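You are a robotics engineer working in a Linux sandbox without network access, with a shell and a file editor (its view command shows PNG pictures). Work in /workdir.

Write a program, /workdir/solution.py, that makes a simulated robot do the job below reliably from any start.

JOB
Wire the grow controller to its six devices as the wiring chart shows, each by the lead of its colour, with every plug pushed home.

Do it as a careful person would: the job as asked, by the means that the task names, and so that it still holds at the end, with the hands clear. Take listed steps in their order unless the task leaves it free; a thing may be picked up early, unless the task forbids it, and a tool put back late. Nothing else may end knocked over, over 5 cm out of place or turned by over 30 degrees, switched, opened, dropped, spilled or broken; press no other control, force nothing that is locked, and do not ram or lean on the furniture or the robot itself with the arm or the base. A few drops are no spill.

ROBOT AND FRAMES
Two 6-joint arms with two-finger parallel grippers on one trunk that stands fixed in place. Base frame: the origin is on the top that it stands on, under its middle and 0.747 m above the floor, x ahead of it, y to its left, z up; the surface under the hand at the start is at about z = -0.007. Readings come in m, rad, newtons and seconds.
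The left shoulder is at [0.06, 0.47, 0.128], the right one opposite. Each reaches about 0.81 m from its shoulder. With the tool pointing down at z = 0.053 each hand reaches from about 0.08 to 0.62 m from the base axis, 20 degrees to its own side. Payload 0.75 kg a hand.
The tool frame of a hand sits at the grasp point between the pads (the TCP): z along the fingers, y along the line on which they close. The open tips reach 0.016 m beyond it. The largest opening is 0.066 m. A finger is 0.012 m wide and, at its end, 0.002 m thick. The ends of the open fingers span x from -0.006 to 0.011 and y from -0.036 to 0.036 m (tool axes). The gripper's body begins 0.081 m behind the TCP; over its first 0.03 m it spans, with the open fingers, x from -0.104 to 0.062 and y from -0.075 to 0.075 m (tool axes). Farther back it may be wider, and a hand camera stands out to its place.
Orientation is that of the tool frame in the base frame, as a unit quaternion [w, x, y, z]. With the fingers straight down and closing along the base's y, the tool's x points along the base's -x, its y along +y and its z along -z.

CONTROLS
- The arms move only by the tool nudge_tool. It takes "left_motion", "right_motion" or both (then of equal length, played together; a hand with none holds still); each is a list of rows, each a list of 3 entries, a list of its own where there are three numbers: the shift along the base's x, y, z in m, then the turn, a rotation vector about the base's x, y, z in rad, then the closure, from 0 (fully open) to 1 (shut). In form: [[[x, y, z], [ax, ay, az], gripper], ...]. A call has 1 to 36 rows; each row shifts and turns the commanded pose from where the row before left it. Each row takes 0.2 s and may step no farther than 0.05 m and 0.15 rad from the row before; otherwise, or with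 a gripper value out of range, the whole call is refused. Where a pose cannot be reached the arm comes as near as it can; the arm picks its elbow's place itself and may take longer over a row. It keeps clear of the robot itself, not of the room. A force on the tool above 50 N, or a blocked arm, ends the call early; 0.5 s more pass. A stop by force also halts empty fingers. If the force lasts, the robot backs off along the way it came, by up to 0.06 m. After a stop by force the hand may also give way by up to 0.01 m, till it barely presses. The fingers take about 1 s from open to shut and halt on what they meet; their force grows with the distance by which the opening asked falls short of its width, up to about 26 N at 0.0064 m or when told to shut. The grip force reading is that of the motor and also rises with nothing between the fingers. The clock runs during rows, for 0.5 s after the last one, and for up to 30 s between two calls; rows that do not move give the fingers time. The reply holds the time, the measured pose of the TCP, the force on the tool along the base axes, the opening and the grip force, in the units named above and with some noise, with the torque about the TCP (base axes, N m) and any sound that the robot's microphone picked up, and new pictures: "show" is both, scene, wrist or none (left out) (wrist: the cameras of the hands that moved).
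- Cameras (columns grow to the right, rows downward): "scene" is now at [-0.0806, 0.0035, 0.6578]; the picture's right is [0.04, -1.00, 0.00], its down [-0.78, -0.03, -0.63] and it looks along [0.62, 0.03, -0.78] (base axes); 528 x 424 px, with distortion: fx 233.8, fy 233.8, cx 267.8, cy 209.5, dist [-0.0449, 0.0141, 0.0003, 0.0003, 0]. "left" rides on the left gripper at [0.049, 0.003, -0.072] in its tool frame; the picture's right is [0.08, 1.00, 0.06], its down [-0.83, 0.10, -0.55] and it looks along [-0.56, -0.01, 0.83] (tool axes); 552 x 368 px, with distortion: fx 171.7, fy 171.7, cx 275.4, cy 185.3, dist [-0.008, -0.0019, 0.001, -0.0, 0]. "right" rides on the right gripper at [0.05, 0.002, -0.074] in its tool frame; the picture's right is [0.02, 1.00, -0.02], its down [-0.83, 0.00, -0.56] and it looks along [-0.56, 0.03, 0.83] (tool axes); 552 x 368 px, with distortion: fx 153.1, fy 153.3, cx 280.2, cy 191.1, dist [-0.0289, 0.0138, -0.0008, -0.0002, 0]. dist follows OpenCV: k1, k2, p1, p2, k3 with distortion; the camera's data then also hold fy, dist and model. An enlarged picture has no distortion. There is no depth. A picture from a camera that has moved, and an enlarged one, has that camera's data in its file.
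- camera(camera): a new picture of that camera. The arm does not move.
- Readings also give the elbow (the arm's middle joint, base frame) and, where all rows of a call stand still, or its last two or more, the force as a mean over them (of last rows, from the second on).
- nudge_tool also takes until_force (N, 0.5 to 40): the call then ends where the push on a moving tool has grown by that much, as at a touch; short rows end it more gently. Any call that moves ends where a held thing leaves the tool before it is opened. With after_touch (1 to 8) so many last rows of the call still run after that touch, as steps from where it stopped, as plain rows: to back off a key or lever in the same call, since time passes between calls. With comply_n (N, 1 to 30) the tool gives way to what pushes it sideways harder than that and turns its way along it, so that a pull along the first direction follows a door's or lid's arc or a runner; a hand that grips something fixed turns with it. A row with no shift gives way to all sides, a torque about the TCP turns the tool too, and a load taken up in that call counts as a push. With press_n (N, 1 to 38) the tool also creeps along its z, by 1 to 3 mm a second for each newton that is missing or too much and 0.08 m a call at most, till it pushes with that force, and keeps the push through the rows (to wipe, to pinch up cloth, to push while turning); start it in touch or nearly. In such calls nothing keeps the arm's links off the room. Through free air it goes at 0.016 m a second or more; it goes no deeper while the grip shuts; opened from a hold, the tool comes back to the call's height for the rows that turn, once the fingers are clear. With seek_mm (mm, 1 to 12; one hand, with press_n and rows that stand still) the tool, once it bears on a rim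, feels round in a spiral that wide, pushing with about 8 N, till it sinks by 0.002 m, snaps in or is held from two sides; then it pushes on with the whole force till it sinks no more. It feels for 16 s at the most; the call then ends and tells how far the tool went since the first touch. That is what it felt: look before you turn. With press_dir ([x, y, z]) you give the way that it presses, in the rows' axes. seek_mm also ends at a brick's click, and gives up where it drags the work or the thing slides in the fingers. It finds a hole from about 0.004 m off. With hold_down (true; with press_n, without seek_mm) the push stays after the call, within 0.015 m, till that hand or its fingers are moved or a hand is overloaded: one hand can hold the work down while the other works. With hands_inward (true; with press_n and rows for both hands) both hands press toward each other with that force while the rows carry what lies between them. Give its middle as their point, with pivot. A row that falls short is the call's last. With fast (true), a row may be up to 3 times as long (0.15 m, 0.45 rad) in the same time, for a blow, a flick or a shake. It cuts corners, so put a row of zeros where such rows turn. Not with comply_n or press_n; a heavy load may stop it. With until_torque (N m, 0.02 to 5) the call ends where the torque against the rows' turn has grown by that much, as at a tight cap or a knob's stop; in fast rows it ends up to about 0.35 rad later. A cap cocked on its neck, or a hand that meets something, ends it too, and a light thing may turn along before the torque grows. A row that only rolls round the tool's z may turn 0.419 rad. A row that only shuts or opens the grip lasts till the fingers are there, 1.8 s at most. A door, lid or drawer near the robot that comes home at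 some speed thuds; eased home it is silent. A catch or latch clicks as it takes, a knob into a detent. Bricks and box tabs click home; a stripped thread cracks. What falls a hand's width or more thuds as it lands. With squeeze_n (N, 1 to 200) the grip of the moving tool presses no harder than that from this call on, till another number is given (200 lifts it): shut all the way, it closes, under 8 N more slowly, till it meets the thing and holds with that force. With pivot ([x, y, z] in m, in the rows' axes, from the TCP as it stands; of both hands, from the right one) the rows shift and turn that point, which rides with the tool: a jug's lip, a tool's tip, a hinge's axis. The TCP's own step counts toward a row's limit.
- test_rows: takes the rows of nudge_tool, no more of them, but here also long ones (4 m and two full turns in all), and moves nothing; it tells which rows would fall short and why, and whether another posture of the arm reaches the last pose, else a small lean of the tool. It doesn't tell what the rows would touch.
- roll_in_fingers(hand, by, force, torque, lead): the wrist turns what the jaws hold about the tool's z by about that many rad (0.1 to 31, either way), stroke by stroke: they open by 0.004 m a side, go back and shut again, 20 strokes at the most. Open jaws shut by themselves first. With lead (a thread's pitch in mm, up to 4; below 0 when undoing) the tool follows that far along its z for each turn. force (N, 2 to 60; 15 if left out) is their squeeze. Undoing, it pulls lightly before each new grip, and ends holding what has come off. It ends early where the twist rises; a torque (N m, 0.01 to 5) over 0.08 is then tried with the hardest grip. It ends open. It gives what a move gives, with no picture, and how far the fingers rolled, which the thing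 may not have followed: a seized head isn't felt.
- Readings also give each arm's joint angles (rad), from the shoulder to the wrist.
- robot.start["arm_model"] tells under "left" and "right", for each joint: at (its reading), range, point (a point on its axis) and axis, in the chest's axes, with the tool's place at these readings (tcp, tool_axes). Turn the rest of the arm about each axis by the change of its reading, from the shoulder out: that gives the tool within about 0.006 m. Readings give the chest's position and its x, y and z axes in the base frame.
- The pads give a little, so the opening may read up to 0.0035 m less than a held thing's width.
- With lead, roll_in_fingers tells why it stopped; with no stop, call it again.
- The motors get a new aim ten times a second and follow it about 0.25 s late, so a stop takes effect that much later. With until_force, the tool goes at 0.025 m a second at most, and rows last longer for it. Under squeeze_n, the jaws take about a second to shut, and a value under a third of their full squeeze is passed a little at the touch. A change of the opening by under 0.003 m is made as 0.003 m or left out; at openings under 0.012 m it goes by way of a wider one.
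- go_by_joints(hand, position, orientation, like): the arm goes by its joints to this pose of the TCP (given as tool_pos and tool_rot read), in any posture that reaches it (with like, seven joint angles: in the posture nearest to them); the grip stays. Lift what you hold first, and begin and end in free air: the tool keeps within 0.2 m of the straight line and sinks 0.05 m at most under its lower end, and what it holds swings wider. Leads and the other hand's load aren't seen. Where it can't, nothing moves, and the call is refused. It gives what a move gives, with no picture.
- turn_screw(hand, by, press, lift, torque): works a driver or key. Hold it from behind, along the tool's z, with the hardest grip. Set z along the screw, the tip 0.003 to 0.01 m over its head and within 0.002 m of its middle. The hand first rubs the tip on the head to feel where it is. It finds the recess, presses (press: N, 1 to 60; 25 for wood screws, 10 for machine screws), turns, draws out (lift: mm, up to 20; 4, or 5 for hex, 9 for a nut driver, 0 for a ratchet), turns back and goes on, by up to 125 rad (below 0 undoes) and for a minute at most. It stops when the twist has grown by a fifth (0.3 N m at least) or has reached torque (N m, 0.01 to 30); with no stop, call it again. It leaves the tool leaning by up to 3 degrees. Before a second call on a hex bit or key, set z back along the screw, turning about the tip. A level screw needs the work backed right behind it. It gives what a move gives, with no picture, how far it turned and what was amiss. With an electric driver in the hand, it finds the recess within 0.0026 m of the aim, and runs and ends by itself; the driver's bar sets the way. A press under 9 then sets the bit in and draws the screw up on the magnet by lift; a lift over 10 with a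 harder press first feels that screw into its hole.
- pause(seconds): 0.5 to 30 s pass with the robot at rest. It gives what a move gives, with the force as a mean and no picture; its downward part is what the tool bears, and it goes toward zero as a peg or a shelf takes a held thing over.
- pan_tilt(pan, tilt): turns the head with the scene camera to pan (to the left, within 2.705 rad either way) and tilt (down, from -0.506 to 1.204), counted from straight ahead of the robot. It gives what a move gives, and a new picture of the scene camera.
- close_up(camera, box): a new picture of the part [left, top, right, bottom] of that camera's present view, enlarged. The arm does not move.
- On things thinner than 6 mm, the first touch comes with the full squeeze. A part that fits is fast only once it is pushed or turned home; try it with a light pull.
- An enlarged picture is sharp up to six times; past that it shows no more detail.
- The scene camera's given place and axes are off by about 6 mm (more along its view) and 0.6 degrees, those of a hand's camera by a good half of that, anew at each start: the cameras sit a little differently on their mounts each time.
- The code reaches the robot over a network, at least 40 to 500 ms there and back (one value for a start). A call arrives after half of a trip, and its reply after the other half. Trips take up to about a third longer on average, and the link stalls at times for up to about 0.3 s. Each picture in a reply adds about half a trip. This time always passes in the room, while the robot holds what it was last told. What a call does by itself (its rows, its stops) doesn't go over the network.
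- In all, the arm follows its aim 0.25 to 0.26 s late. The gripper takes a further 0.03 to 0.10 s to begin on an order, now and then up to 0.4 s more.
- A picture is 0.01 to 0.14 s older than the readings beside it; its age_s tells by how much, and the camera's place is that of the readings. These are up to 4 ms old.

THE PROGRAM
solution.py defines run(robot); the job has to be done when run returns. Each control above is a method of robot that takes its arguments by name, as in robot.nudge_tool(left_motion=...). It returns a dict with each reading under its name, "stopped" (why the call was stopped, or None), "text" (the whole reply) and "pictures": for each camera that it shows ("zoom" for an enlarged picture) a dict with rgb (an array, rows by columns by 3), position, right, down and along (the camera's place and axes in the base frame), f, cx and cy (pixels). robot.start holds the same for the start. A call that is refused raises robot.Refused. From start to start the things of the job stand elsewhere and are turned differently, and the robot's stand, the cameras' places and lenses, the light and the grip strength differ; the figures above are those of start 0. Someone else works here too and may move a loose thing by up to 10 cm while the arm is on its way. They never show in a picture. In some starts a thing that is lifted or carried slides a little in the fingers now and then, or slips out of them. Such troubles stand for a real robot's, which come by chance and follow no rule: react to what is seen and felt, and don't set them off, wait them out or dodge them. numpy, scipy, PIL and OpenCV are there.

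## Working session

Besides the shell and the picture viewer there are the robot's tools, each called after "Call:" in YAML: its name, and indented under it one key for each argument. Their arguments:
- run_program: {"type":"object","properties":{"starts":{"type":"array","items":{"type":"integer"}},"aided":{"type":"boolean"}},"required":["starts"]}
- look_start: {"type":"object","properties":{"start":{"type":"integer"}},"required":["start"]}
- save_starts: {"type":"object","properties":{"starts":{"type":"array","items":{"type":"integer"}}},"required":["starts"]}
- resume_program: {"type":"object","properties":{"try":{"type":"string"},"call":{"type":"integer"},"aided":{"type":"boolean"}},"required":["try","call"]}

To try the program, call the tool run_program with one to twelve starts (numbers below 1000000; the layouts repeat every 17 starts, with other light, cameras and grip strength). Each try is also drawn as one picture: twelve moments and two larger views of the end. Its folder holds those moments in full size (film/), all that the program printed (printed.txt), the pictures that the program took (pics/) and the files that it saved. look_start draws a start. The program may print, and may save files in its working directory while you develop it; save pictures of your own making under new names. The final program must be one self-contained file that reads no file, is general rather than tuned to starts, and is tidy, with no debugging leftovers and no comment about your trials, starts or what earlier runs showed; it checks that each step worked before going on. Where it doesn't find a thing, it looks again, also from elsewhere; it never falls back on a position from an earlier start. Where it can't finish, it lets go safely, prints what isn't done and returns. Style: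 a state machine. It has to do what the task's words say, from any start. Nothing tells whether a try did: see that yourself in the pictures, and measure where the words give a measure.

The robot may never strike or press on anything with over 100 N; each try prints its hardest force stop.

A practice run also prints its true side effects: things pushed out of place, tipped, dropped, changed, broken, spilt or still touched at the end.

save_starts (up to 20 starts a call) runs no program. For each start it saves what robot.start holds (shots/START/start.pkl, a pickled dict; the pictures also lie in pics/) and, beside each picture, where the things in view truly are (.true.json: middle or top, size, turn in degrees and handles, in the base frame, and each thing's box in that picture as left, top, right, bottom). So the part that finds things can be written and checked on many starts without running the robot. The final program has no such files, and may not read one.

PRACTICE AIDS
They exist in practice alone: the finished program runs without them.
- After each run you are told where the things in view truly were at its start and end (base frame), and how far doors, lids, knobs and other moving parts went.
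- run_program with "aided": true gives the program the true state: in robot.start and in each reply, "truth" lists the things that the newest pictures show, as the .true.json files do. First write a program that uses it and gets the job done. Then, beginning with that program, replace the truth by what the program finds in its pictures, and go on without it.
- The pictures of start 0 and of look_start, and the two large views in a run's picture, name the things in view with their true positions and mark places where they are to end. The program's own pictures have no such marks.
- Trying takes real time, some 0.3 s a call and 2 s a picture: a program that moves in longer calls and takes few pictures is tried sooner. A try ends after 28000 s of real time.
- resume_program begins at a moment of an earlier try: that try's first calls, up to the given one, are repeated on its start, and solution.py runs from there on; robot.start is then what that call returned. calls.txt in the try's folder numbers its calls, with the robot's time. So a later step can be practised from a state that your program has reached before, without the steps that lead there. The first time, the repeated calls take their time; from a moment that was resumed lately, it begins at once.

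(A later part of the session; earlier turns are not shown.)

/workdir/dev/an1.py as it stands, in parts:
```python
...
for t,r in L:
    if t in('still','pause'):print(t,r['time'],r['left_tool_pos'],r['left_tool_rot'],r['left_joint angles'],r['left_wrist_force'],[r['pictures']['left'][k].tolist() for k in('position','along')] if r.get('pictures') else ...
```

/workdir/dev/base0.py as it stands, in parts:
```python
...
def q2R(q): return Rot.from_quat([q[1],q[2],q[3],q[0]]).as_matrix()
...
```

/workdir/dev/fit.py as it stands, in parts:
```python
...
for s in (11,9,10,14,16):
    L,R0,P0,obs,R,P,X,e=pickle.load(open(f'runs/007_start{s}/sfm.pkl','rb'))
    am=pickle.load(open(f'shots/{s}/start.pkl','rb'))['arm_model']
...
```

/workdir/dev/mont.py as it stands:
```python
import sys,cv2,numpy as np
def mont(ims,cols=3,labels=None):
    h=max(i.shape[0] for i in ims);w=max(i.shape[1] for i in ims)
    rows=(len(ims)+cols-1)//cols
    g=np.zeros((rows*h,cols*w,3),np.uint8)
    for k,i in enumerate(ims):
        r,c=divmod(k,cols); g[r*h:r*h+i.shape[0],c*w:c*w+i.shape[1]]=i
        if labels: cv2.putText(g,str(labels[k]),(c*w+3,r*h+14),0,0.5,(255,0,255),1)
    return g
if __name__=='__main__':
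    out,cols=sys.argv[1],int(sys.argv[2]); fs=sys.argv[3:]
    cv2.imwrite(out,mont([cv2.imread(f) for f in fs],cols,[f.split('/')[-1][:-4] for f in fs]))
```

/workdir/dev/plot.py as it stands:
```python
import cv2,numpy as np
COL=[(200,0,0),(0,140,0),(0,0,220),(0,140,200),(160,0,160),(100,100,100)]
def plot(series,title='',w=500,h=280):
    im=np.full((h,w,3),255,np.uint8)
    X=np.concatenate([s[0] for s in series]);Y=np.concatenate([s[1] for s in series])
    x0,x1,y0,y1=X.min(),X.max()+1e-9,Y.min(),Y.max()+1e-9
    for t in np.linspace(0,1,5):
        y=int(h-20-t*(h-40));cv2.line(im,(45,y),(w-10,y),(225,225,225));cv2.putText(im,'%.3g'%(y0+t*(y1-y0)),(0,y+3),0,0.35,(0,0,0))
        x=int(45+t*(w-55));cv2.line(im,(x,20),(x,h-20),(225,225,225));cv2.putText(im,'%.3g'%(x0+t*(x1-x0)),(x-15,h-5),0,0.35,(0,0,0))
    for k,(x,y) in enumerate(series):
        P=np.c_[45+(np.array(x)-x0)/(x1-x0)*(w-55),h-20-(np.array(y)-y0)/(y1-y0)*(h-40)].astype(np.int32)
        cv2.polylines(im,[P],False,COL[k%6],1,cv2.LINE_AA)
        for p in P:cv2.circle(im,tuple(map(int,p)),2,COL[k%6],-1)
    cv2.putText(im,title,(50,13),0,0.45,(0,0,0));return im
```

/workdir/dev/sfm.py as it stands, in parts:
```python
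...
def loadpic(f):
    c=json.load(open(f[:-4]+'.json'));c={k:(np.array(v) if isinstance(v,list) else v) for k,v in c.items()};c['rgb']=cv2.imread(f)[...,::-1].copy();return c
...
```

View /workdir/dev/m.png

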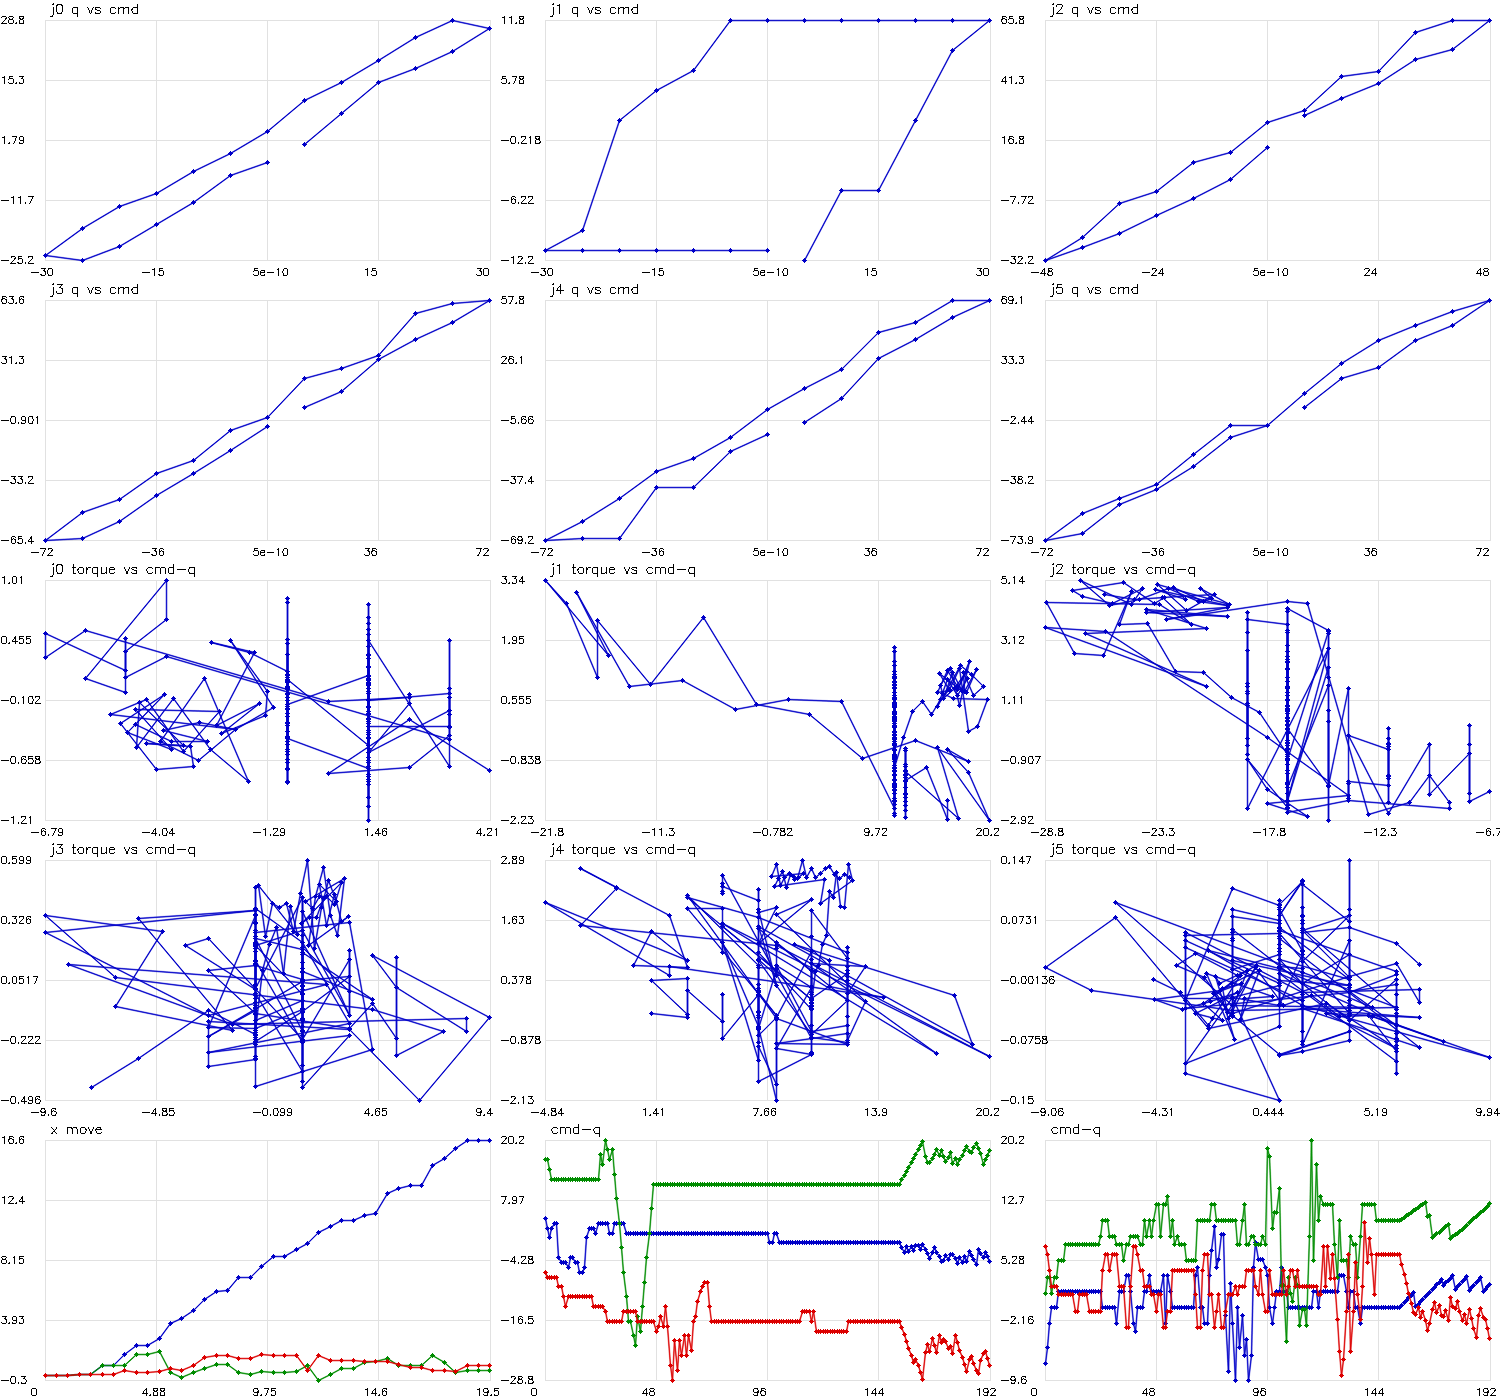

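```bash
cd /workdir
cat > dev/rack0.py <<'EOF'
import sys,glob,cv2,numpy as np,json;sys.path.insert(0,'dev')
from sfm import loadpic
from mont import mont
from scipy import ndimage as ndi
def sample(cams,G):
    out=np.zeros(G.shape[:2]+(3,),np.float32);best=np.zeros(G.shape[:2])
    for c in cams:
        q=(G-c['position'])@np.c_[c['right'],c['down'],c['along']];z=np.maximum(q[...,2],1e-3)
        u=(c['cx']+c['f']*q[...,0]/z-.5).astype(np.float32);v=(c['cy']+c['f']*q[...,1]/z-.5).astype(np.float32)
        h,w=c['rgb'].shape[:2];m=np.minimum(np.minimum(u,w-1-u),np.minimum(v,h-1-v));m=np.where(m>0,m+c['f'],0)
        im=cv2.remap(c['rgb'].astype(np.float32),u,v,cv2.INTER_LINEAR);k=m>best;out[k]=im[k];best[k]=m[k]
    return out
def grid(o,a,b,ra,rb,res):
    A=np.arange(ra[0],ra[1],res);B=np.arange(rb[0],rb[1],res)
    return o+A[:,None,None]*np.array(a)+B[None,:,None]*np.array(b)
strips=[]
for s in range(17):
    d=glob.glob(f'runs/00[67]_start{s}')[0]
    zt=json.load(open(f'shots/{s}/pics/000_scene.true.json'))['things'][1]['foot_top_z'][0]
    cams=[loadpic(f) for f in sorted(glob.glob(d+'/pics/00[3-9]_zoom.png'))]
    G=grid(np.array([0,0,zt+0.028]),[-1,0,0],[0,-1,0],(-0.6,-0.2),(-0.3,0.3),0.0005)
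    g=cv2.GaussianBlur(sample(cams,G).mean(2),(0,0),1)
    ring=np.zeros((19,19),np.uint8);cv2.circle(ring,(9,9),9,1,1)
    lo=cv2.erode(g,ring);sc=(lo-g)/(lo+30)
    pk=np.argwhere((sc==ndi.maximum_filter(sc,11))&(sc>0.12));P=G[pk[:,0],pk[:,1]];S=sc[pk[:,0],pk[:,1]]
    best=(0,None)
    for i in range(len(P)):
        for j in range(len(P)):
            v=P[j]-P[i]
            if v[1]<-0.1 and 0.12<np.linalg.norm(v)<0.18:
                D=np.linalg.norm(P[None]-(P[i]+np.arange(6)[:,None]/5*v)[:,None],axis=2)
                if D.min(1).max()<0.0025 and S[D.argmin(1)].sum()>best[0]:best=(S[D.argmin(1)].sum(),D.argmin(1))
    if best[1] is None: print(s,'none',len(P));continue
    Q=P[best[1]];u=np.polyfit(np.arange(6),Q,1)[0];pitch=np.linalg.norm(u);u/=pitch
    print(s,len(P),S[best[1]].round(2),Q.mean(0).round(3).tolist(),'pitch %.1f yaw %.1f'%(1000*pitch,np.degrees(np.arctan2(u[0],-u[1]))))
    strips.append(sample(cams,grid(Q.mean(0),[0,0,-1],u,(-0.022,0.016),(-0.36,0.36),0.00045))[...,::-1].astype(np.uint8))
cv2.imwrite('dev/m.png',mont(strips,1,list(range(17))))
EOF
python3 dev/rack0.py
```

```text
0 76 [0.65 0.67 0.65 0.68 0.68 0.64] [0.469, 0.004, 0.021] pitch 30.4 yaw 6.1
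1 120 [0.6  0.58 0.6  0.64 0.65 0.6 ] [0.38, 0.024, 0.027] pitch 31.8 yaw -4.6
2 113 [0.64 0.63 0.64 0.69 0.67 0.62] [0.373, 0.034, 0.023] pitch 32.2 yaw 4.6
3 123 [0.66 0.66 0.66 0.67 0.71 0.63] [0.363, -0.073, 0.027] pitch 30.7 yaw -11.3
4 111 [0.63 0.65 0.66 0.67 0.68 0.67] [0.292, 0.02, 0.021] pitch 29.8 yaw -13.2
5 127 [0.67 0.69 0.66 0.71 0.71 0.69] [0.384, -0.11, 0.019] pitch 30.9 yaw -11.0
6 127 [0.6  0.62 0.62 0.64 0.64 0.62] [0.282, -0.016, 0.028] pitch 32.5 yaw -8.5
7 123 [0.64 0.54 0.62 0.68 0.71 0.6 ] [0.355, -0.07, 0.018] pitch 31.1 yaw -7.7
8 86 [0.62 0.61 0.61 0.67 0.77 0.61] [0.417, 0.01, 0.018] pitch 33.0 yaw -14.0
9 90 [0.61 0.63 0.64 0.67 0.68 0.63] [0.393, -0.059, 0.023] pitch 31.3 yaw -5.9
10 112 [0.63 0.63 0.65 0.65 0.65 0.63] [0.335, -0.076, 0.022] pitch 31.2 yaw -12.6
11 109 [0.59 0.61 0.59 0.65 0.64 0.61] [0.372, 0.076, 0.02] pitch 31.3 yaw 7.0
12 106 [0.66 0.66 0.65 0.69 0.69 0.64] [0.348, -0.11, 0.024] pitch 31.2 yaw -11.5
13 115 [0.6  0.62 0.62 0.65 0.68 0.59] [0.322, 0.047, 0.024] pitch 32.9 yaw 12.8
14 101 [0.69 0.67 0.69 0.68 0.69 0.67] [0.378, 0.055, 0.024] pitch 30.2 yaw 11.0
15 129 [0.62 0.7  0.65 0.63 0.63 0.62] [0.347, -0.054, 0.026] pitch 29.8 yaw -8.0
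16 81 [0.65 0.68 0.66 0.71 0.71 0.65] [0.407, 0.056, 0.019] pitch 30.9 yaw 8.8
```

View /workdir/dev/m.png

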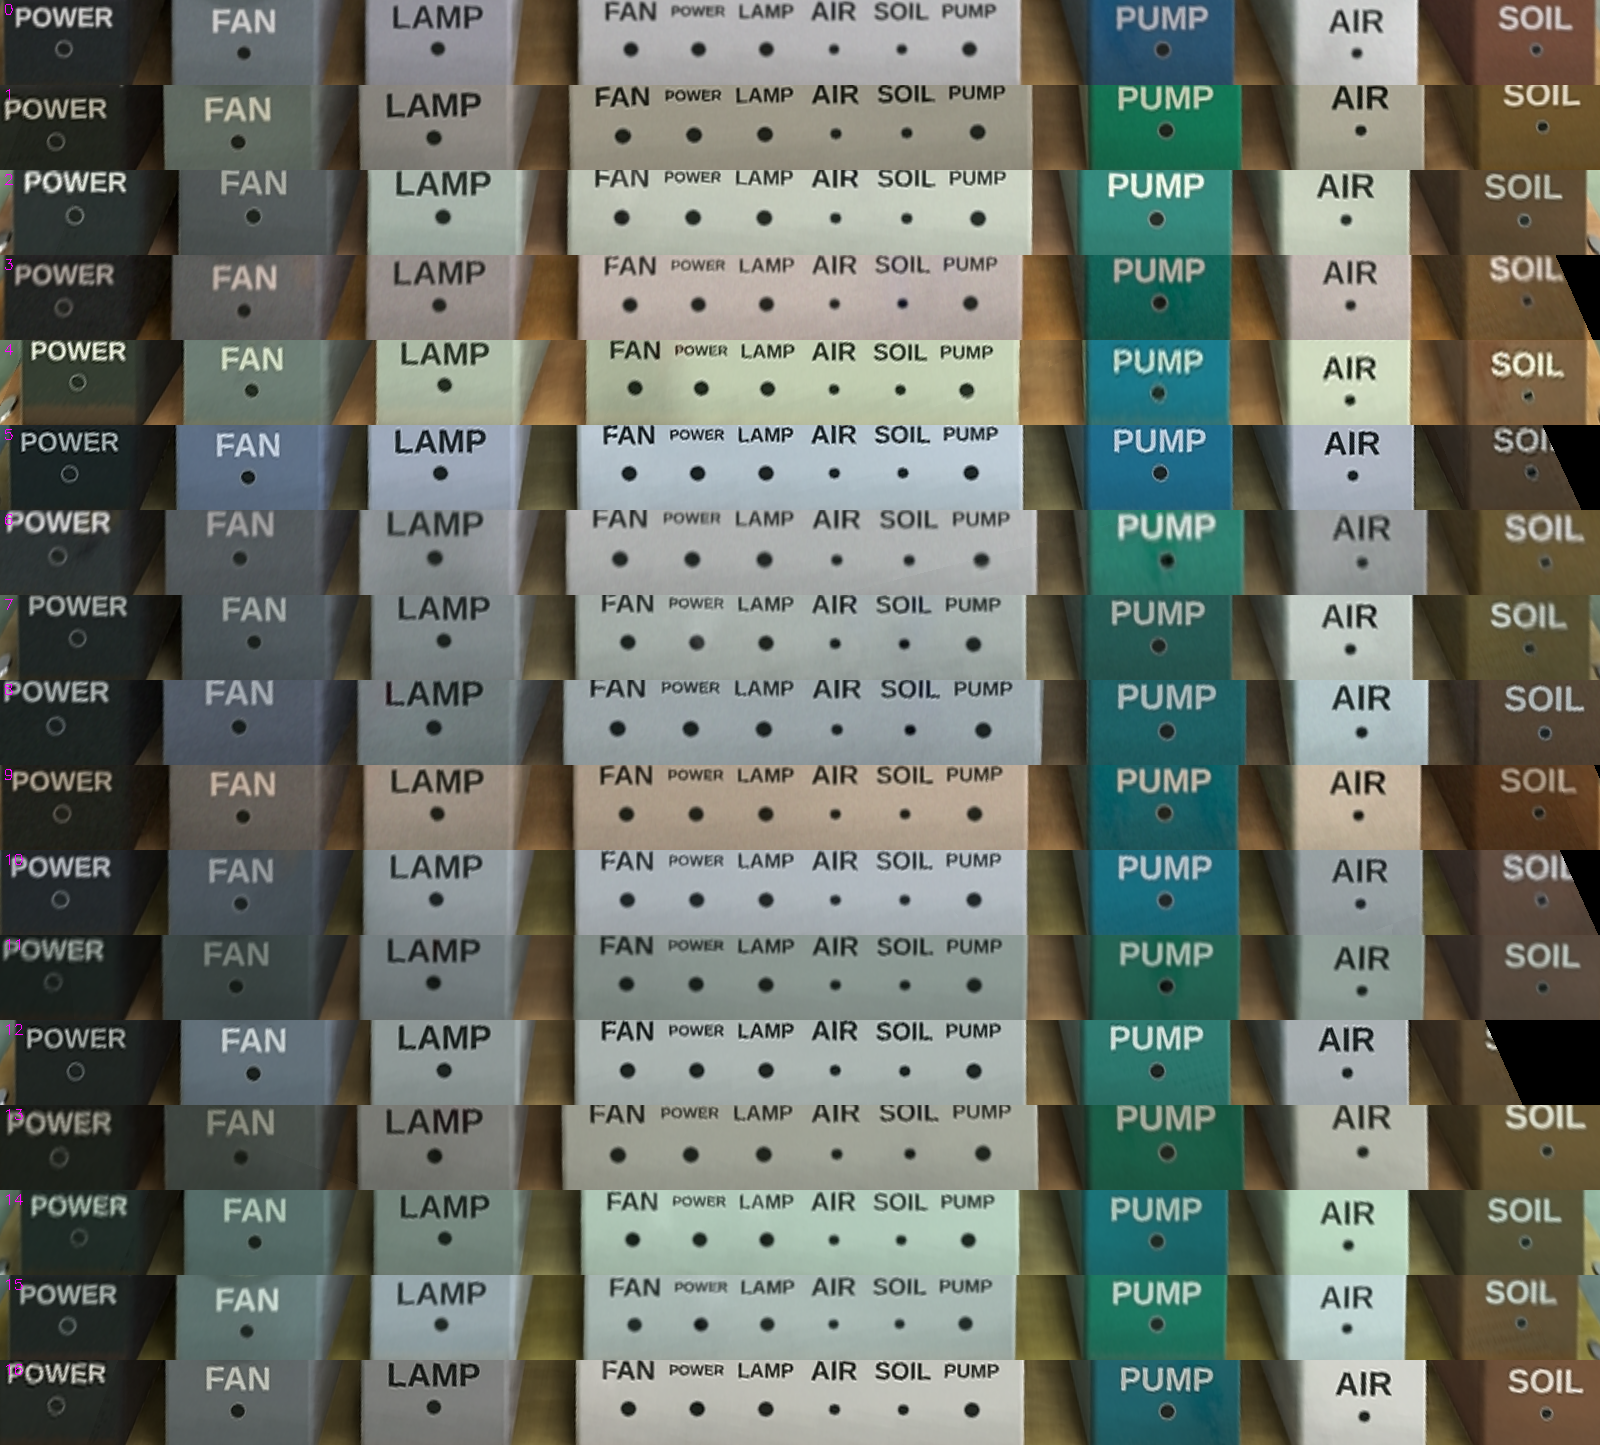

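```bash
cd /workdir
cat > dev/geo.py <<'EOF'
import sys,glob,cv2,numpy as np,json,pickle;sys.path.insert(0,'dev')
src=open('dev/rack0.py').read();exec(src[:src.index('strips=[]')])
C={9:(0.393,-0.059,-5.9,31.3),11:(0.372,0.076,7,31.3),16:(0.407,0.056,8.8,30.9),14:(0.378,0.055,11,30.2)}
ims=[]
for s,(x,y,yaw,pitch) in C.items():
    d=f'runs/007_start{s}';L,R0,P0,obs,R,P,X,e=pickle.load(open(d+'/sfm.pkl','rb'))
    zt=json.load(open(f'shots/{s}/pics/000_scene.true.json'))['things'][1]['foot_top_z'][0]
    n=np.array([np.cos(np.radians(yaw)),np.sin(np.radians(yaw)),0]);u=np.array([n[1],-n[0],0])
    good=[i for i in range(len(L)) if ((obs[:,0]==i)&(e<0.6)).sum()>=35]
    cams=[dict(L[i][1]['pictures']['zoom'],position=P[i],right=R[i][:,0],down=R[i][:,1],along=R[i][:,2]) for i in good]
    sc=[dict(loadpic(f),position=P[-1],right=R[-1][:,0],down=R[-1][:,1],along=R[-1][:,2]) for f in sorted(glob.glob(d+'/pics/00[7-9]_zoom.png'))]
    S=[]
    for a in [-.25,-.162]+list((np.arange(6)-2.5)*pitch/1000)+[.162,.25,.33]:
        p=np.array([x,y,zt+0.028])+a*u;ray=R[-1]@R0[-1].T@(p-P0[-1]);best=None
        for t in np.arange(0.97,1.03,0.004):
            p=P[-1]+t*ray;rays=[]
            for c in cams+sc:
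                G=grid(p,[0,0,-1],u,(-.01,.01),(-.01,.01),0.00025);g=cv2.GaussianBlur(sample([c],G).mean(2),(0,0),4)
                ring=np.zeros((45,45),np.uint8);cv2.circle(ring,(22,22),22,1,1);lo=cv2.erode(g,ring);k=np.unravel_index(g[26:54,26:54].argmin(),(28,28));k=(k[0]+26,k[1]+26)
                if (lo[k]-g[k])/(lo[k]+20)>0.2:v=G[k]-c['position'];rays.append((c['position'],v/np.linalg.norm(v)))
            if best is None or len(rays)>len(best):best=rays
        A=sum(np.eye(3)-np.outer(v,v) for o,v in best);S.append(np.linalg.lstsq(A,sum((np.eye(3)-np.outer(v,v))@o for o,v in best),rcond=None)[0] if len(best)>2 else np.full(3,np.nan))
    S=np.array(S);o=S[2:8].mean(0);u=np.polyfit(np.arange(6),S[2:8],1)[0];pt=np.linalg.norm(u);u/=pt;n=np.cross([0,0,1],u);n/=np.linalg.norm(n);B=np.c_[n,u,np.cross(u,n)]
    print(s,'pitch',round(pt*1000,2),'z',o[2].round(4),zt);print(np.round(1000*(S-o)@B,1).T)
    ok=np.array([np.sum((obs[:,1]==k)&(e<0.5))>=4 for k in range(len(X))]);Q=(X[ok]-o)@B
    im=np.full((400,400,3),255,np.uint8)
    for k in range(0,400,40):cv2.line(im,(k,0),(k,400),(220,220,220));cv2.line(im,(0,k),(400,k),(220,220,220))
    for q in Q:cv2.circle(im,(int(40+q[0]*2000),int(320-q[2]*2000)),1,(255,0,0) if abs(q[1])<.11 else (0,160,0) if abs(q[1])<.2 else (0,0,255),-1)
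    ims.append(im)
    # views on the board's front plane
    if s==11:
        for dx in (-0.008,-0.012,-0.016):
            ims.append(np.hstack([sample([c],grid(o+dx*n,[0,0,-1],u,(-0.0,0.05),(-0.085,-0.08),0.000125))[:400,:40,::-1] for c in cams[:9]+sc[:1]]).astype(np.uint8))
cv2.imwrite('dev/m.png',mont(ims,4))
ims=[]
for s in (9,10,11,15):
    F=[r['pictures']['zoom']['rgb'] for t,sd,r in pickle.load(open(f'runs/007_start{s}/log.pkl','rb')) if t=='fingers']
    ims+=[cv2.resize(((f/255.)**0.7*255).astype(np.uint8)[::-1,::-1,::-1],(414,276)) for f in (F[0],F[1],F[4],F[5])]
cv2.imwrite('dev/m2.png',mont(ims,4))
EOF
python3 dev/geo.py
```

```text
9 pitch 30.88 z 0.0338 -0.005
[[  -2.1   -0.4   -0.2   -0.1    0.2    0.5   -0.4   -0.     0.4    nan    nan]
 [-246.7 -161.1  -77.2  -46.3  -15.5   15.5   46.3   77.2  160.7    nan    nan]
 [   1.5    0.7    0.3    0.    -0.2   -0.6    0.5    0.    -0.6    nan    nan]]
11 pitch 30.24 z 0.0331 -0.008
[[  -0.2    0.2   -0.1   -0.     0.2    0.1   -0.    -0.1   -0.    -0.6    nan]
 [-244.4 -159.7  -75.7  -45.4  -15.    15.2   45.3   75.5  159.2  244.2    nan]
 [  -1.2    0.2    0.1    0.    -0.2   -0.1    0.1    0.1   -0.3   -0.9    nan]]
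16 pitch 30.83 z 0.0194 -0.009
[[  -0.9    0.5   -0.3    0.5   -0.1   -0.    -0.    -0.    -0.7   -3.1    nan]
 [-251.5 -164.3  -77.1  -46.2  -15.5   15.4   46.3   77.1  163.9  250.4    nan]
 [  -0.3   -0.1    0.2   -0.3    0.1   -0.1   -0.     0.1    0.1    1.8    nan]]
14 pitch 29.28 z 0.0382 -0.004
[[   nan    0.4    0.3    0.3   -0.4   -0.6   -0.3    0.7    0.1   -1.5    nan]
 [   nan -154.9  -73.3  -43.8  -14.7   14.6   43.9   73.2  155.4  238.8    nan]
 [   nan    0.1   -0.3   -0.3    0.3    0.8    0.5   -0.9   -0.4   -0.2    nan]]
```

View /workdir/dev/m.png

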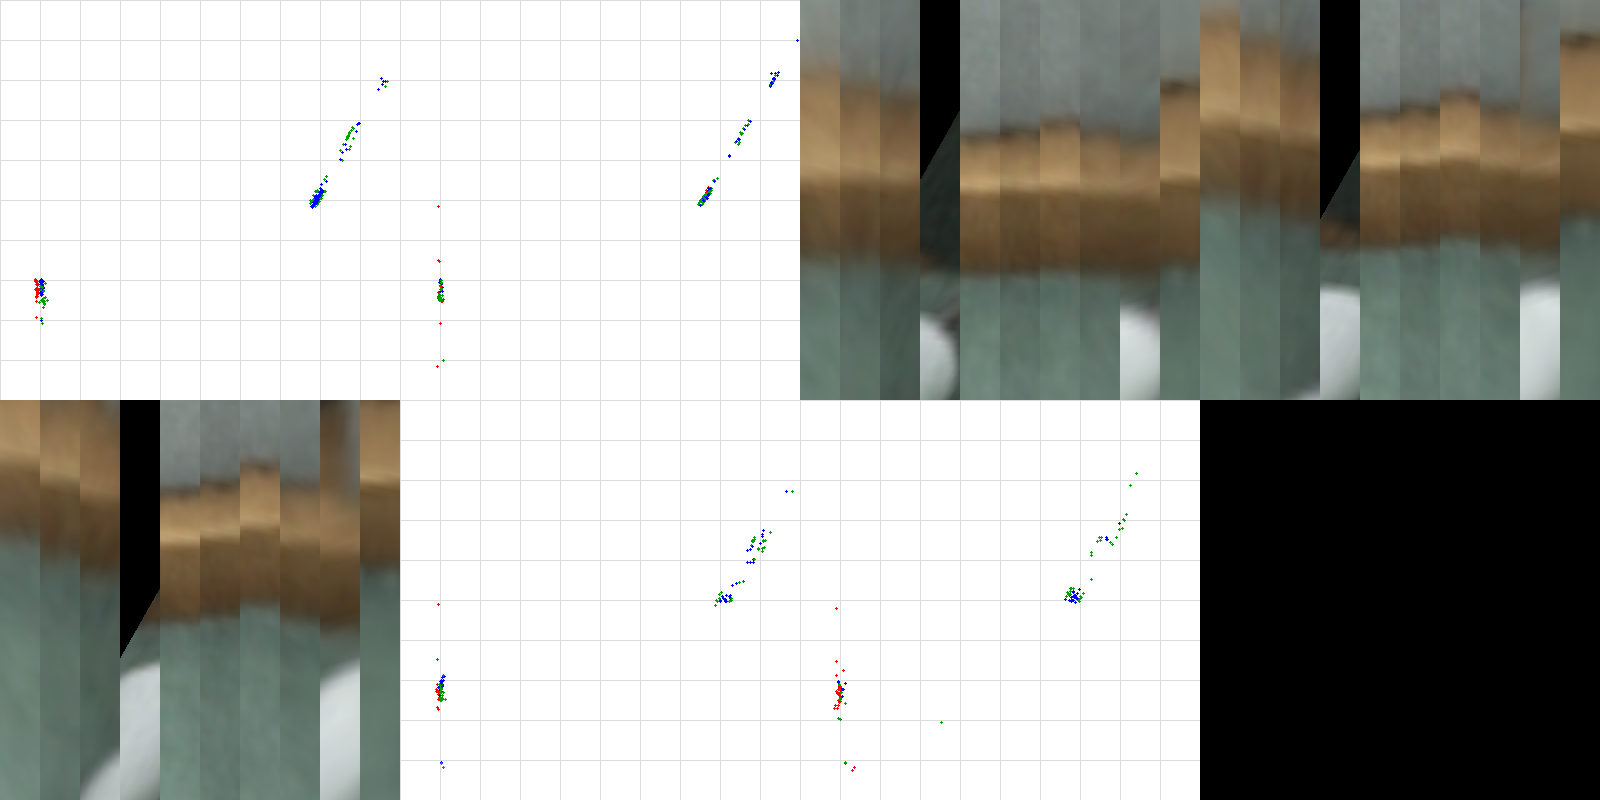

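View /workdir/dev/m2.png

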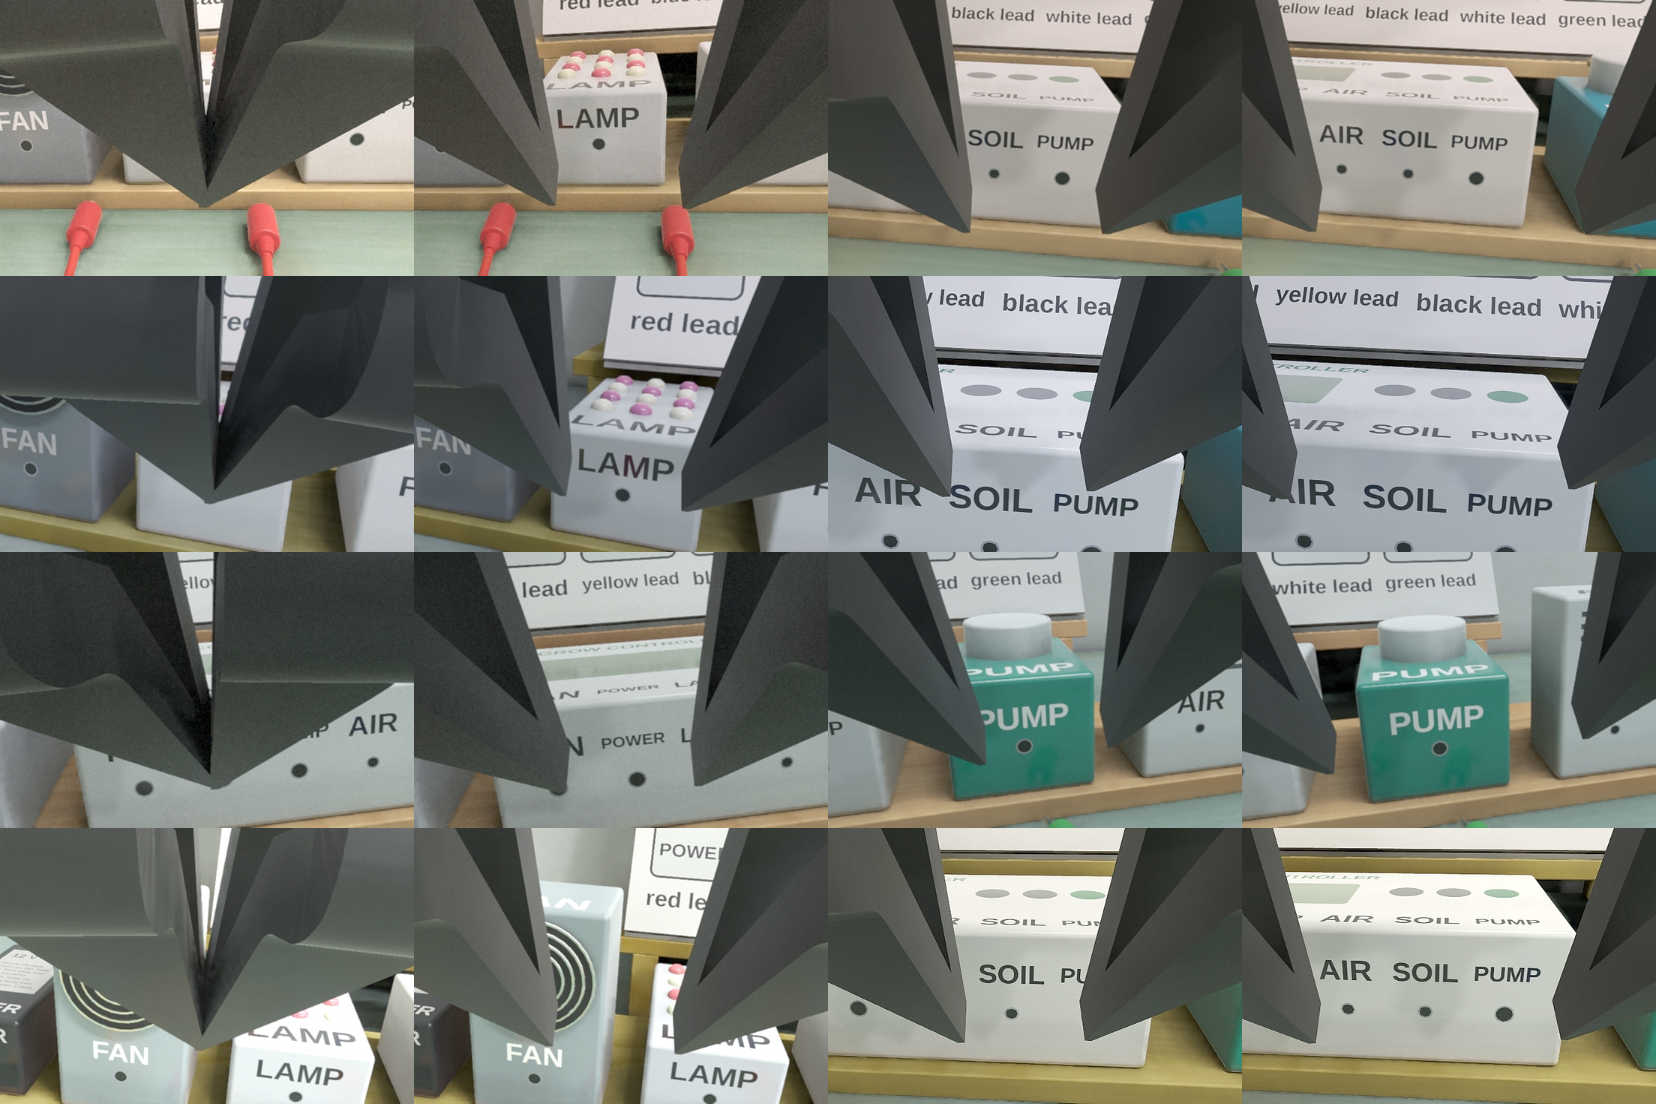

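```bash
cd /workdir
cat > dev/fing.py <<'EOF'
import sys,glob,cv2,numpy as np,json,pickle;sys.path.insert(0,'dev')
exec(open('dev/base0.py').read())
from mont import mont
np.set_printoptions(precision=1,suppress=True,linewidth=200)
M=[]
for f in glob.glob('shots/*/start.pkl'):
    st=pickle.load(open(f,'rb'))
    for sd in('left','right'):
        c=st['pictures'][sd];R=q2R(st[sd+'_tool_rot']);M.append(np.r_[1000*R.T@(c['position']-st[sd+'_tool_pos']),100*R.T@c['along'],100*R.T@c['right'],c['f']])
M=np.array(M);print(M.mean(0));print(M.min(0));print(M.max(0))
ims=[];N=[]
for s in range(9,17):
    for t,sd,r in pickle.load(open(f'runs/007_start{s}/log.pkl','rb')):
        w=r[sd+'_grip_width']
        if t!='fingers' or w<0.05:continue
        c=r['pictures']['zoom'];R=q2R(r[sd+'_tool_rot']);p=R.T@(c['position']-r[sd+'_tool_pos']);Rc=R.T@np.c_[c['right'],c['down'],c['along']]
        for sg in (1,-1):
            X,Z=np.meshgrid(np.arange(-.03,.03,.00025),np.arange(-.04,.03,.00025));q=(np.stack([X,np.full_like(X,sg*w/2),Z],-1)-p)@Rc
            im=cv2.remap(c['rgb'],(c['cx']+c['f']*q[...,0]/q[...,2]-.5).astype('f'),(c['cy']+c['f']*q[...,1]/q[...,2]-.5).astype('f'),1)
            im=((im/255.)**.6*255).astype(np.uint8)
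            for k in range(0,280,40):im[k,:]=(255,0,0) if k==160 else (120,120,200)
            for k in range(0,240,40):im[:,k]=(255,0,0) if k==120 else (120,120,200)
            ims.append(im[...,::-1])
cv2.imwrite('dev/m.png',mont(ims[:12],6))
EOF
python3 dev/fing.py
```

```text
[ 50.6   0.9 -71.3 -56.6   0.5  82.1  -0.2  99.6  -0.8 175.8]
[ 43.8  -7.6 -74.7 -64.1 -10.3  76.6 -15.9  98.7  -8.1 129.8]
[ 56.4   9.7 -67.4 -50.3  10.1  86.2  14.6 100.    9.  255.8]
```

View /workdir/dev/m.png

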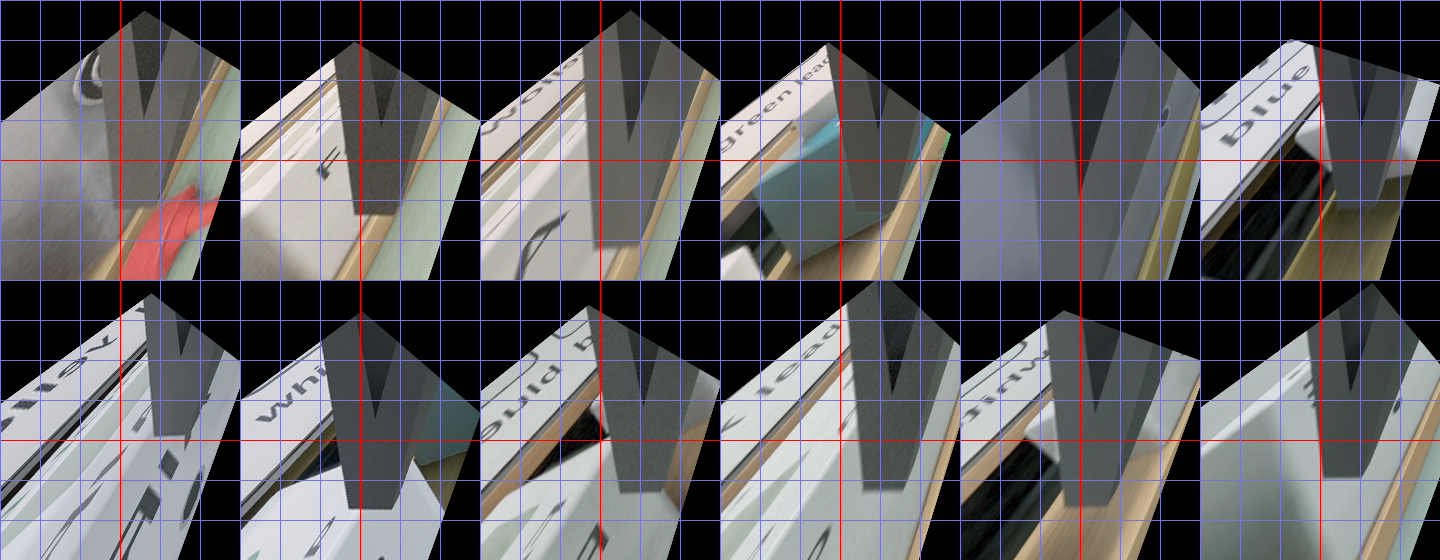

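```bash
cd /workdir && mkdir -p src && cat > src/10_base.py <<'EOF'
"""Wire the grow controller to its six devices as the wiring chart shows.

The head camera finds the sockets and reads the chart. Each arm then calibrates itself on
the sockets with its hand camera. A state machine takes the plugs one by one from the table
to their sockets, checks every step by eye or by feel, and inspects all twelve at the end.
"""
from dataclasses import dataclass, field

import cv2
import numpy as np
from scipy import ndimage
from scipy.optimize import least_squares, linear_sum_assignment, minimize
from scipy.spatial.transform import Rotation

UP = np.array([0.0, 0.0, 1.0])
DEG = np.pi / 180
MM = 0.001


class Trouble(Exception):
    """A step did not work; the state machine decides how to go on."""


# ---------------------------------------------------------------- geometry and pictures

def unit(v):
    return v / np.linalg.norm(v, axis=-1, keepdims=True)


def turn(rotvec):
    return Rotation.from_rotvec(rotvec).as_matrix()


def turn_between(a, b):
    """The rotation vector that takes orientation a to orientation b."""
    return Rotation.from_matrix(b @ a.T).as_rotvec()


def wrap(angle):
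    return (angle + np.pi) % (2 * np.pi) - np.pi


def level(heading):
    return np.array([np.cos(heading), np.sin(heading), 0.0])


def hand_axes(heading, tilt, roll=0.0):
    """Fingers down, leaning ahead by tilt and rolled about the heading."""
    return (turn(UP * heading) @ turn([roll, 0, 0]) @ turn([0, -tilt, 0])
            @ np.diag([-1.0, 1.0, -1.0]))


def plane_grid(origin, down, right, rows, columns, step):
    """Points of a plane, as an image: rows and columns are (from, to) along its two axes."""
    a = np.arange(rows[0], rows[1] + step / 2, step)
    b = np.arange(columns[0], columns[1] + step / 2, step)
    return origin + a[:, None, None] * np.asarray(down) + b[None, :, None] * np.asarray(right)


def blur(image, sigma):
    return cv2.GaussianBlur(np.ascontiguousarray(image, np.float32), (0, 0), sigma)


def disc(radius):
    size = 2 * int(round(radius)) + 1
    return cv2.getStructuringElement(cv2.MORPH_ELLIPSE, (size, size))


def peak_of(score):
    return np.unravel_index(np.argmax(score), score.shape)


class View:
    """An undistorted picture with the place and the axes of its camera."""

    def __init__(self, picture):
        self.rgb = picture["rgb"]
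        self.f = picture["f"]
        self.centre = np.array([picture["cx"], picture["cy"]]) - 0.5
        self.read_place = np.array(picture["position"], float)
        axes = np.column_stack([picture[name] for name in ("right", "down", "along")])
        self.read_axes = Rotation.from_matrix(axes).as_matrix()
        self.place, self.axes = self.read_place, self.read_axes
        self.joints = None
        self.opening = None

    def project(self, points):
        local = (points - self.place) @ self.axes
        return self.centre + self.f * local[..., :2] / np.maximum(local[..., 2:], 1e-4)

    def rays(self, pixels):
        flat = (np.asarray(pixels, float) - self.centre) / self.f
        return unit(np.concatenate([flat, np.ones_like(flat[..., :1])], -1) @ self.axes.T)

    def margin(self, points):
        """How many pixels the points lie inside the picture; below zero outside."""
        pixels = self.project(points)
        return np.minimum(pixels, np.array(self.rgb.shape[1::-1]) - 1 - pixels).min(-1)

    def sample(self, points, image=None):
        """The picture, or an image made from it, at a two-dimensional array of points."""
        image = self.rgb.astype(np.float32) if image is None else image
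        pixels = np.clip(self.project(points), -9, 9999).astype(np.float32)
        return cv2.remap(image, pixels, None, cv2.INTER_LINEAR, borderMode=cv2.BORDER_REPLICATE)


def mosaic(views, points):
    """The points' colours, each from the view that holds it best, and where any view does."""
    image = np.zeros(points.shape, np.float32)
    best = np.zeros(points.shape[:2])
    for view in views:
        margin = view.margin(points)
        better = margin > best
        image[better] = view.sample(points)[better]
        best[better] = margin[better]
    return image, best > 0


def close_up(robot, camera, direction, half_width):
    """An enlarged picture round a direction (camera axes), half_width wide as a tangent."""
    lens = robot.start["pictures"][camera]
    size = np.array(lens["rgb"].shape[1::-1], float)
    flat = direction[:2] / max(direction[2], 0.2 * np.linalg.norm(direction))
    k1, k2 = lens["dist"][:2] if "dist" in lens else (0.0, 0.0)
    square = min(flat @ flat, 2.0)
    middle = [lens["cx"], lens["cy"]] + lens["f"] * flat * (1 + k1 * square + k2 * square ** 2)
    half = min(half_width * lens["f"], size[0] / 2) * size / size[0]
    middle = np.clip(middle, half, size - half)
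    box = [float(value) for value in np.r_[middle - half, middle + half]]
    return View(robot.close_up(camera=camera, box=box)["pictures"]["zoom"])


class Head:
    """The scene camera, with the correction of its pose that calibration finds."""

    def __init__(self, robot):
        self.robot = robot
        self.error = np.zeros(6)
        self.view = None

    def aim(self, pan, tilt):
        self.view = View(self.robot.pan_tilt(pan=pan, tilt=tilt)["pictures"]["scene"])

    def camera_pose(self, view, error):
        return view.read_place + view.read_axes @ error[3:], view.read_axes @ turn(error[:3])

    def correct(self, view):
        view.place, view.axes = self.camera_pose(view, self.error)
        return view

    def look(self, point, half_width):
        self.correct(self.view)
        direction = (point - self.view.place) @ self.view.axes
        return self.correct(close_up(self.robot, "scene", direction, half_width))


EOF
cat > dev/fing2.py <<'EOF'
import sys,pickle;sys.path.insert(0,'dev')
exec(open('dev/base0.py').read());exec(open('src/10_base.py').read())
from mont import mont
np.set_printoptions(precision=2,suppress=True,linewidth=200)
def outline(w,g):
    wd,sf,t,c=g;segs=[]
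    for sg in(1,-1):
        N=np.array([.009,sg*w/2,.0155]);F=N-[wd,0,0];O=N+[0,sg*t,0]
        ss=[(F+np.array([-sf,0,-1])*.022,F),(F,N),(O,O+np.array([.28,sg*c,-1])*.018)]
        segs+=[(a,b) if sg>0 else (b,a) for a,b in ss]
    return np.array(segs)
def score(v,gray,segs,shifts,gap):
    T=np.linspace(.08,.92,10)[:,None,None];P=(segs[:,0]*(1-T)+segs[:,1]*T).reshape(-1,3)
    e=v.project(segs);d=unit(e[:,1]-e[:,0]);n=np.tile(np.c_[-d[:,1],d[:,0]],(10,1))
    uv=v.project(P[None]-shifts[:,None])
    g=lambda x:ndimage.map_coordinates(gray,[x[...,1],x[...,0]],order=1,mode='nearest')
    return np.tanh(g(uv-gap*n)-g(uv+gap*n)).mean(1)
D=[]
for s in range(9,17):
    for t,sd,r in pickle.load(open(f'runs/007_start{s}/log.pkl','rb')):
        w=r[sd+'_grip_width']
        if t!='fingers' or w<0.01:continue
        v=View(r['pictures']['zoom']);R=q2R(r[sd+'_tool_rot']);v.place=R.T@(v.place-r[sd+'_tool_pos']);v.axes=R.T@v.axes
        D.append((v,w,np.log(v.rgb.max(2)+15.)))
g=np.array([.010,.12,.001,.5]);S=[]
grid=np.mgrid[-12:13,-9:10,-12:13].reshape(3,-1).T*MM
for v,w,gr in D:
    sc=score(v,blur(gr,3),outline(w,g),grid,5);S.append(grid[sc.argmax()])
B=[blur(gr,1.2) for v,w,gr in D]
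for it in range(6):
    for k,(v,w,gr) in enumerate(D):
        S[k]=minimize(lambda x:-score(v,B[k],outline(w,g),x[None]*MM,1.5)[0],S[k]/MM,method='Nelder-Mead',options=dict(initial_simplex=S[k]/MM+np.r_[np.zeros((1,3)),.7*np.eye(3)],xatol=.01,fatol=1e-4)).x*MM
    r=minimize(lambda x:-np.mean([score(v,B[k],outline(w,x*g),S[k][None],1.5)[0] for k,(v,w,gr) in enumerate(D)]),np.ones(4),method='Nelder-Mead');g=g*r.x;print(g*[1000,1,1000,1],r.fun)
S=np.array(S);print(np.c_[S.reshape(-1,6)/MM,np.array([score(v,B[k],outline(w,g),S[k][None],1.5)[0] for k,(v,w,gr) in enumerate(D)]).reshape(-1,2)]);print(S.mean(0)/MM,S.std(0)/MM)
EOF
python3 dev/fing2.py
```

```text
[9.85 0.11 1.95 0.28] -0.3988957405090332
[9.82 0.11 1.99 0.27] -0.42091041803359985
[9.81 0.1  1.99 0.27] -0.42236995697021484
[9.78 0.1  1.99 0.27] -0.4235777258872986
[9.77 0.1  1.97 0.27] -0.4237365126609802
[9.77 0.1  1.96 0.27] -0.423808217048645
[[  0.95  -0.1    1.71   0.74  -0.16   2.15   0.32   0.39]
 [ -2.68   1.26  -0.47  -0.22   0.17  -5.75   0.48   0.3 ]
 [ -0.1    3.26  -6.08  10.42  -4.65  -0.48   0.35   0.27]
 [ -2.14  -2.9    5.16  -2.01  -2.88   4.92   0.52   0.5 ]
 [ -5.93   0.13   2.4   -5.98   0.17   2.54   0.41   0.42]
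 [  0.57   0.73   2.68   0.78   1.03   2.66   0.32   0.55]
 [  7.18   2.49  -6.27   7.42   2.43  -6.58   0.51   0.63]
 [ -4.23  -0.     8.61  -3.73   0.19   8.32   0.51   0.55]
 [ -0.01   0.52   5.3   -0.01   0.61   5.69   0.48   0.58]
 [ -3.69   0.34   1.24  -3.3    0.08   1.11   0.22   0.42]
 [  1.56  -0.76   3.02   9.57   2.93  -9.45   0.42   0.35]
 [  2.74  -1.81  -3.84   3.07  -1.8   -4.49   0.39   0.46]
 [  6.85   1.97 -18.2   -2.24  -2.62   2.89   0.36   0.33]
 [  0.06  -1.87  -0.45   0.44  -1.53  -0.58   0.54   0.53]
 [  2.93  -1.67   1.33   6.54   0.37  -5.98   0.41   0.35]
 [ -0.08  -2.43   7.47   6.99  -0.94  -9.23   0.24   0.48]]
[ 1.01 -0.23 -0.27] [4.3  1.82 5.85]
```

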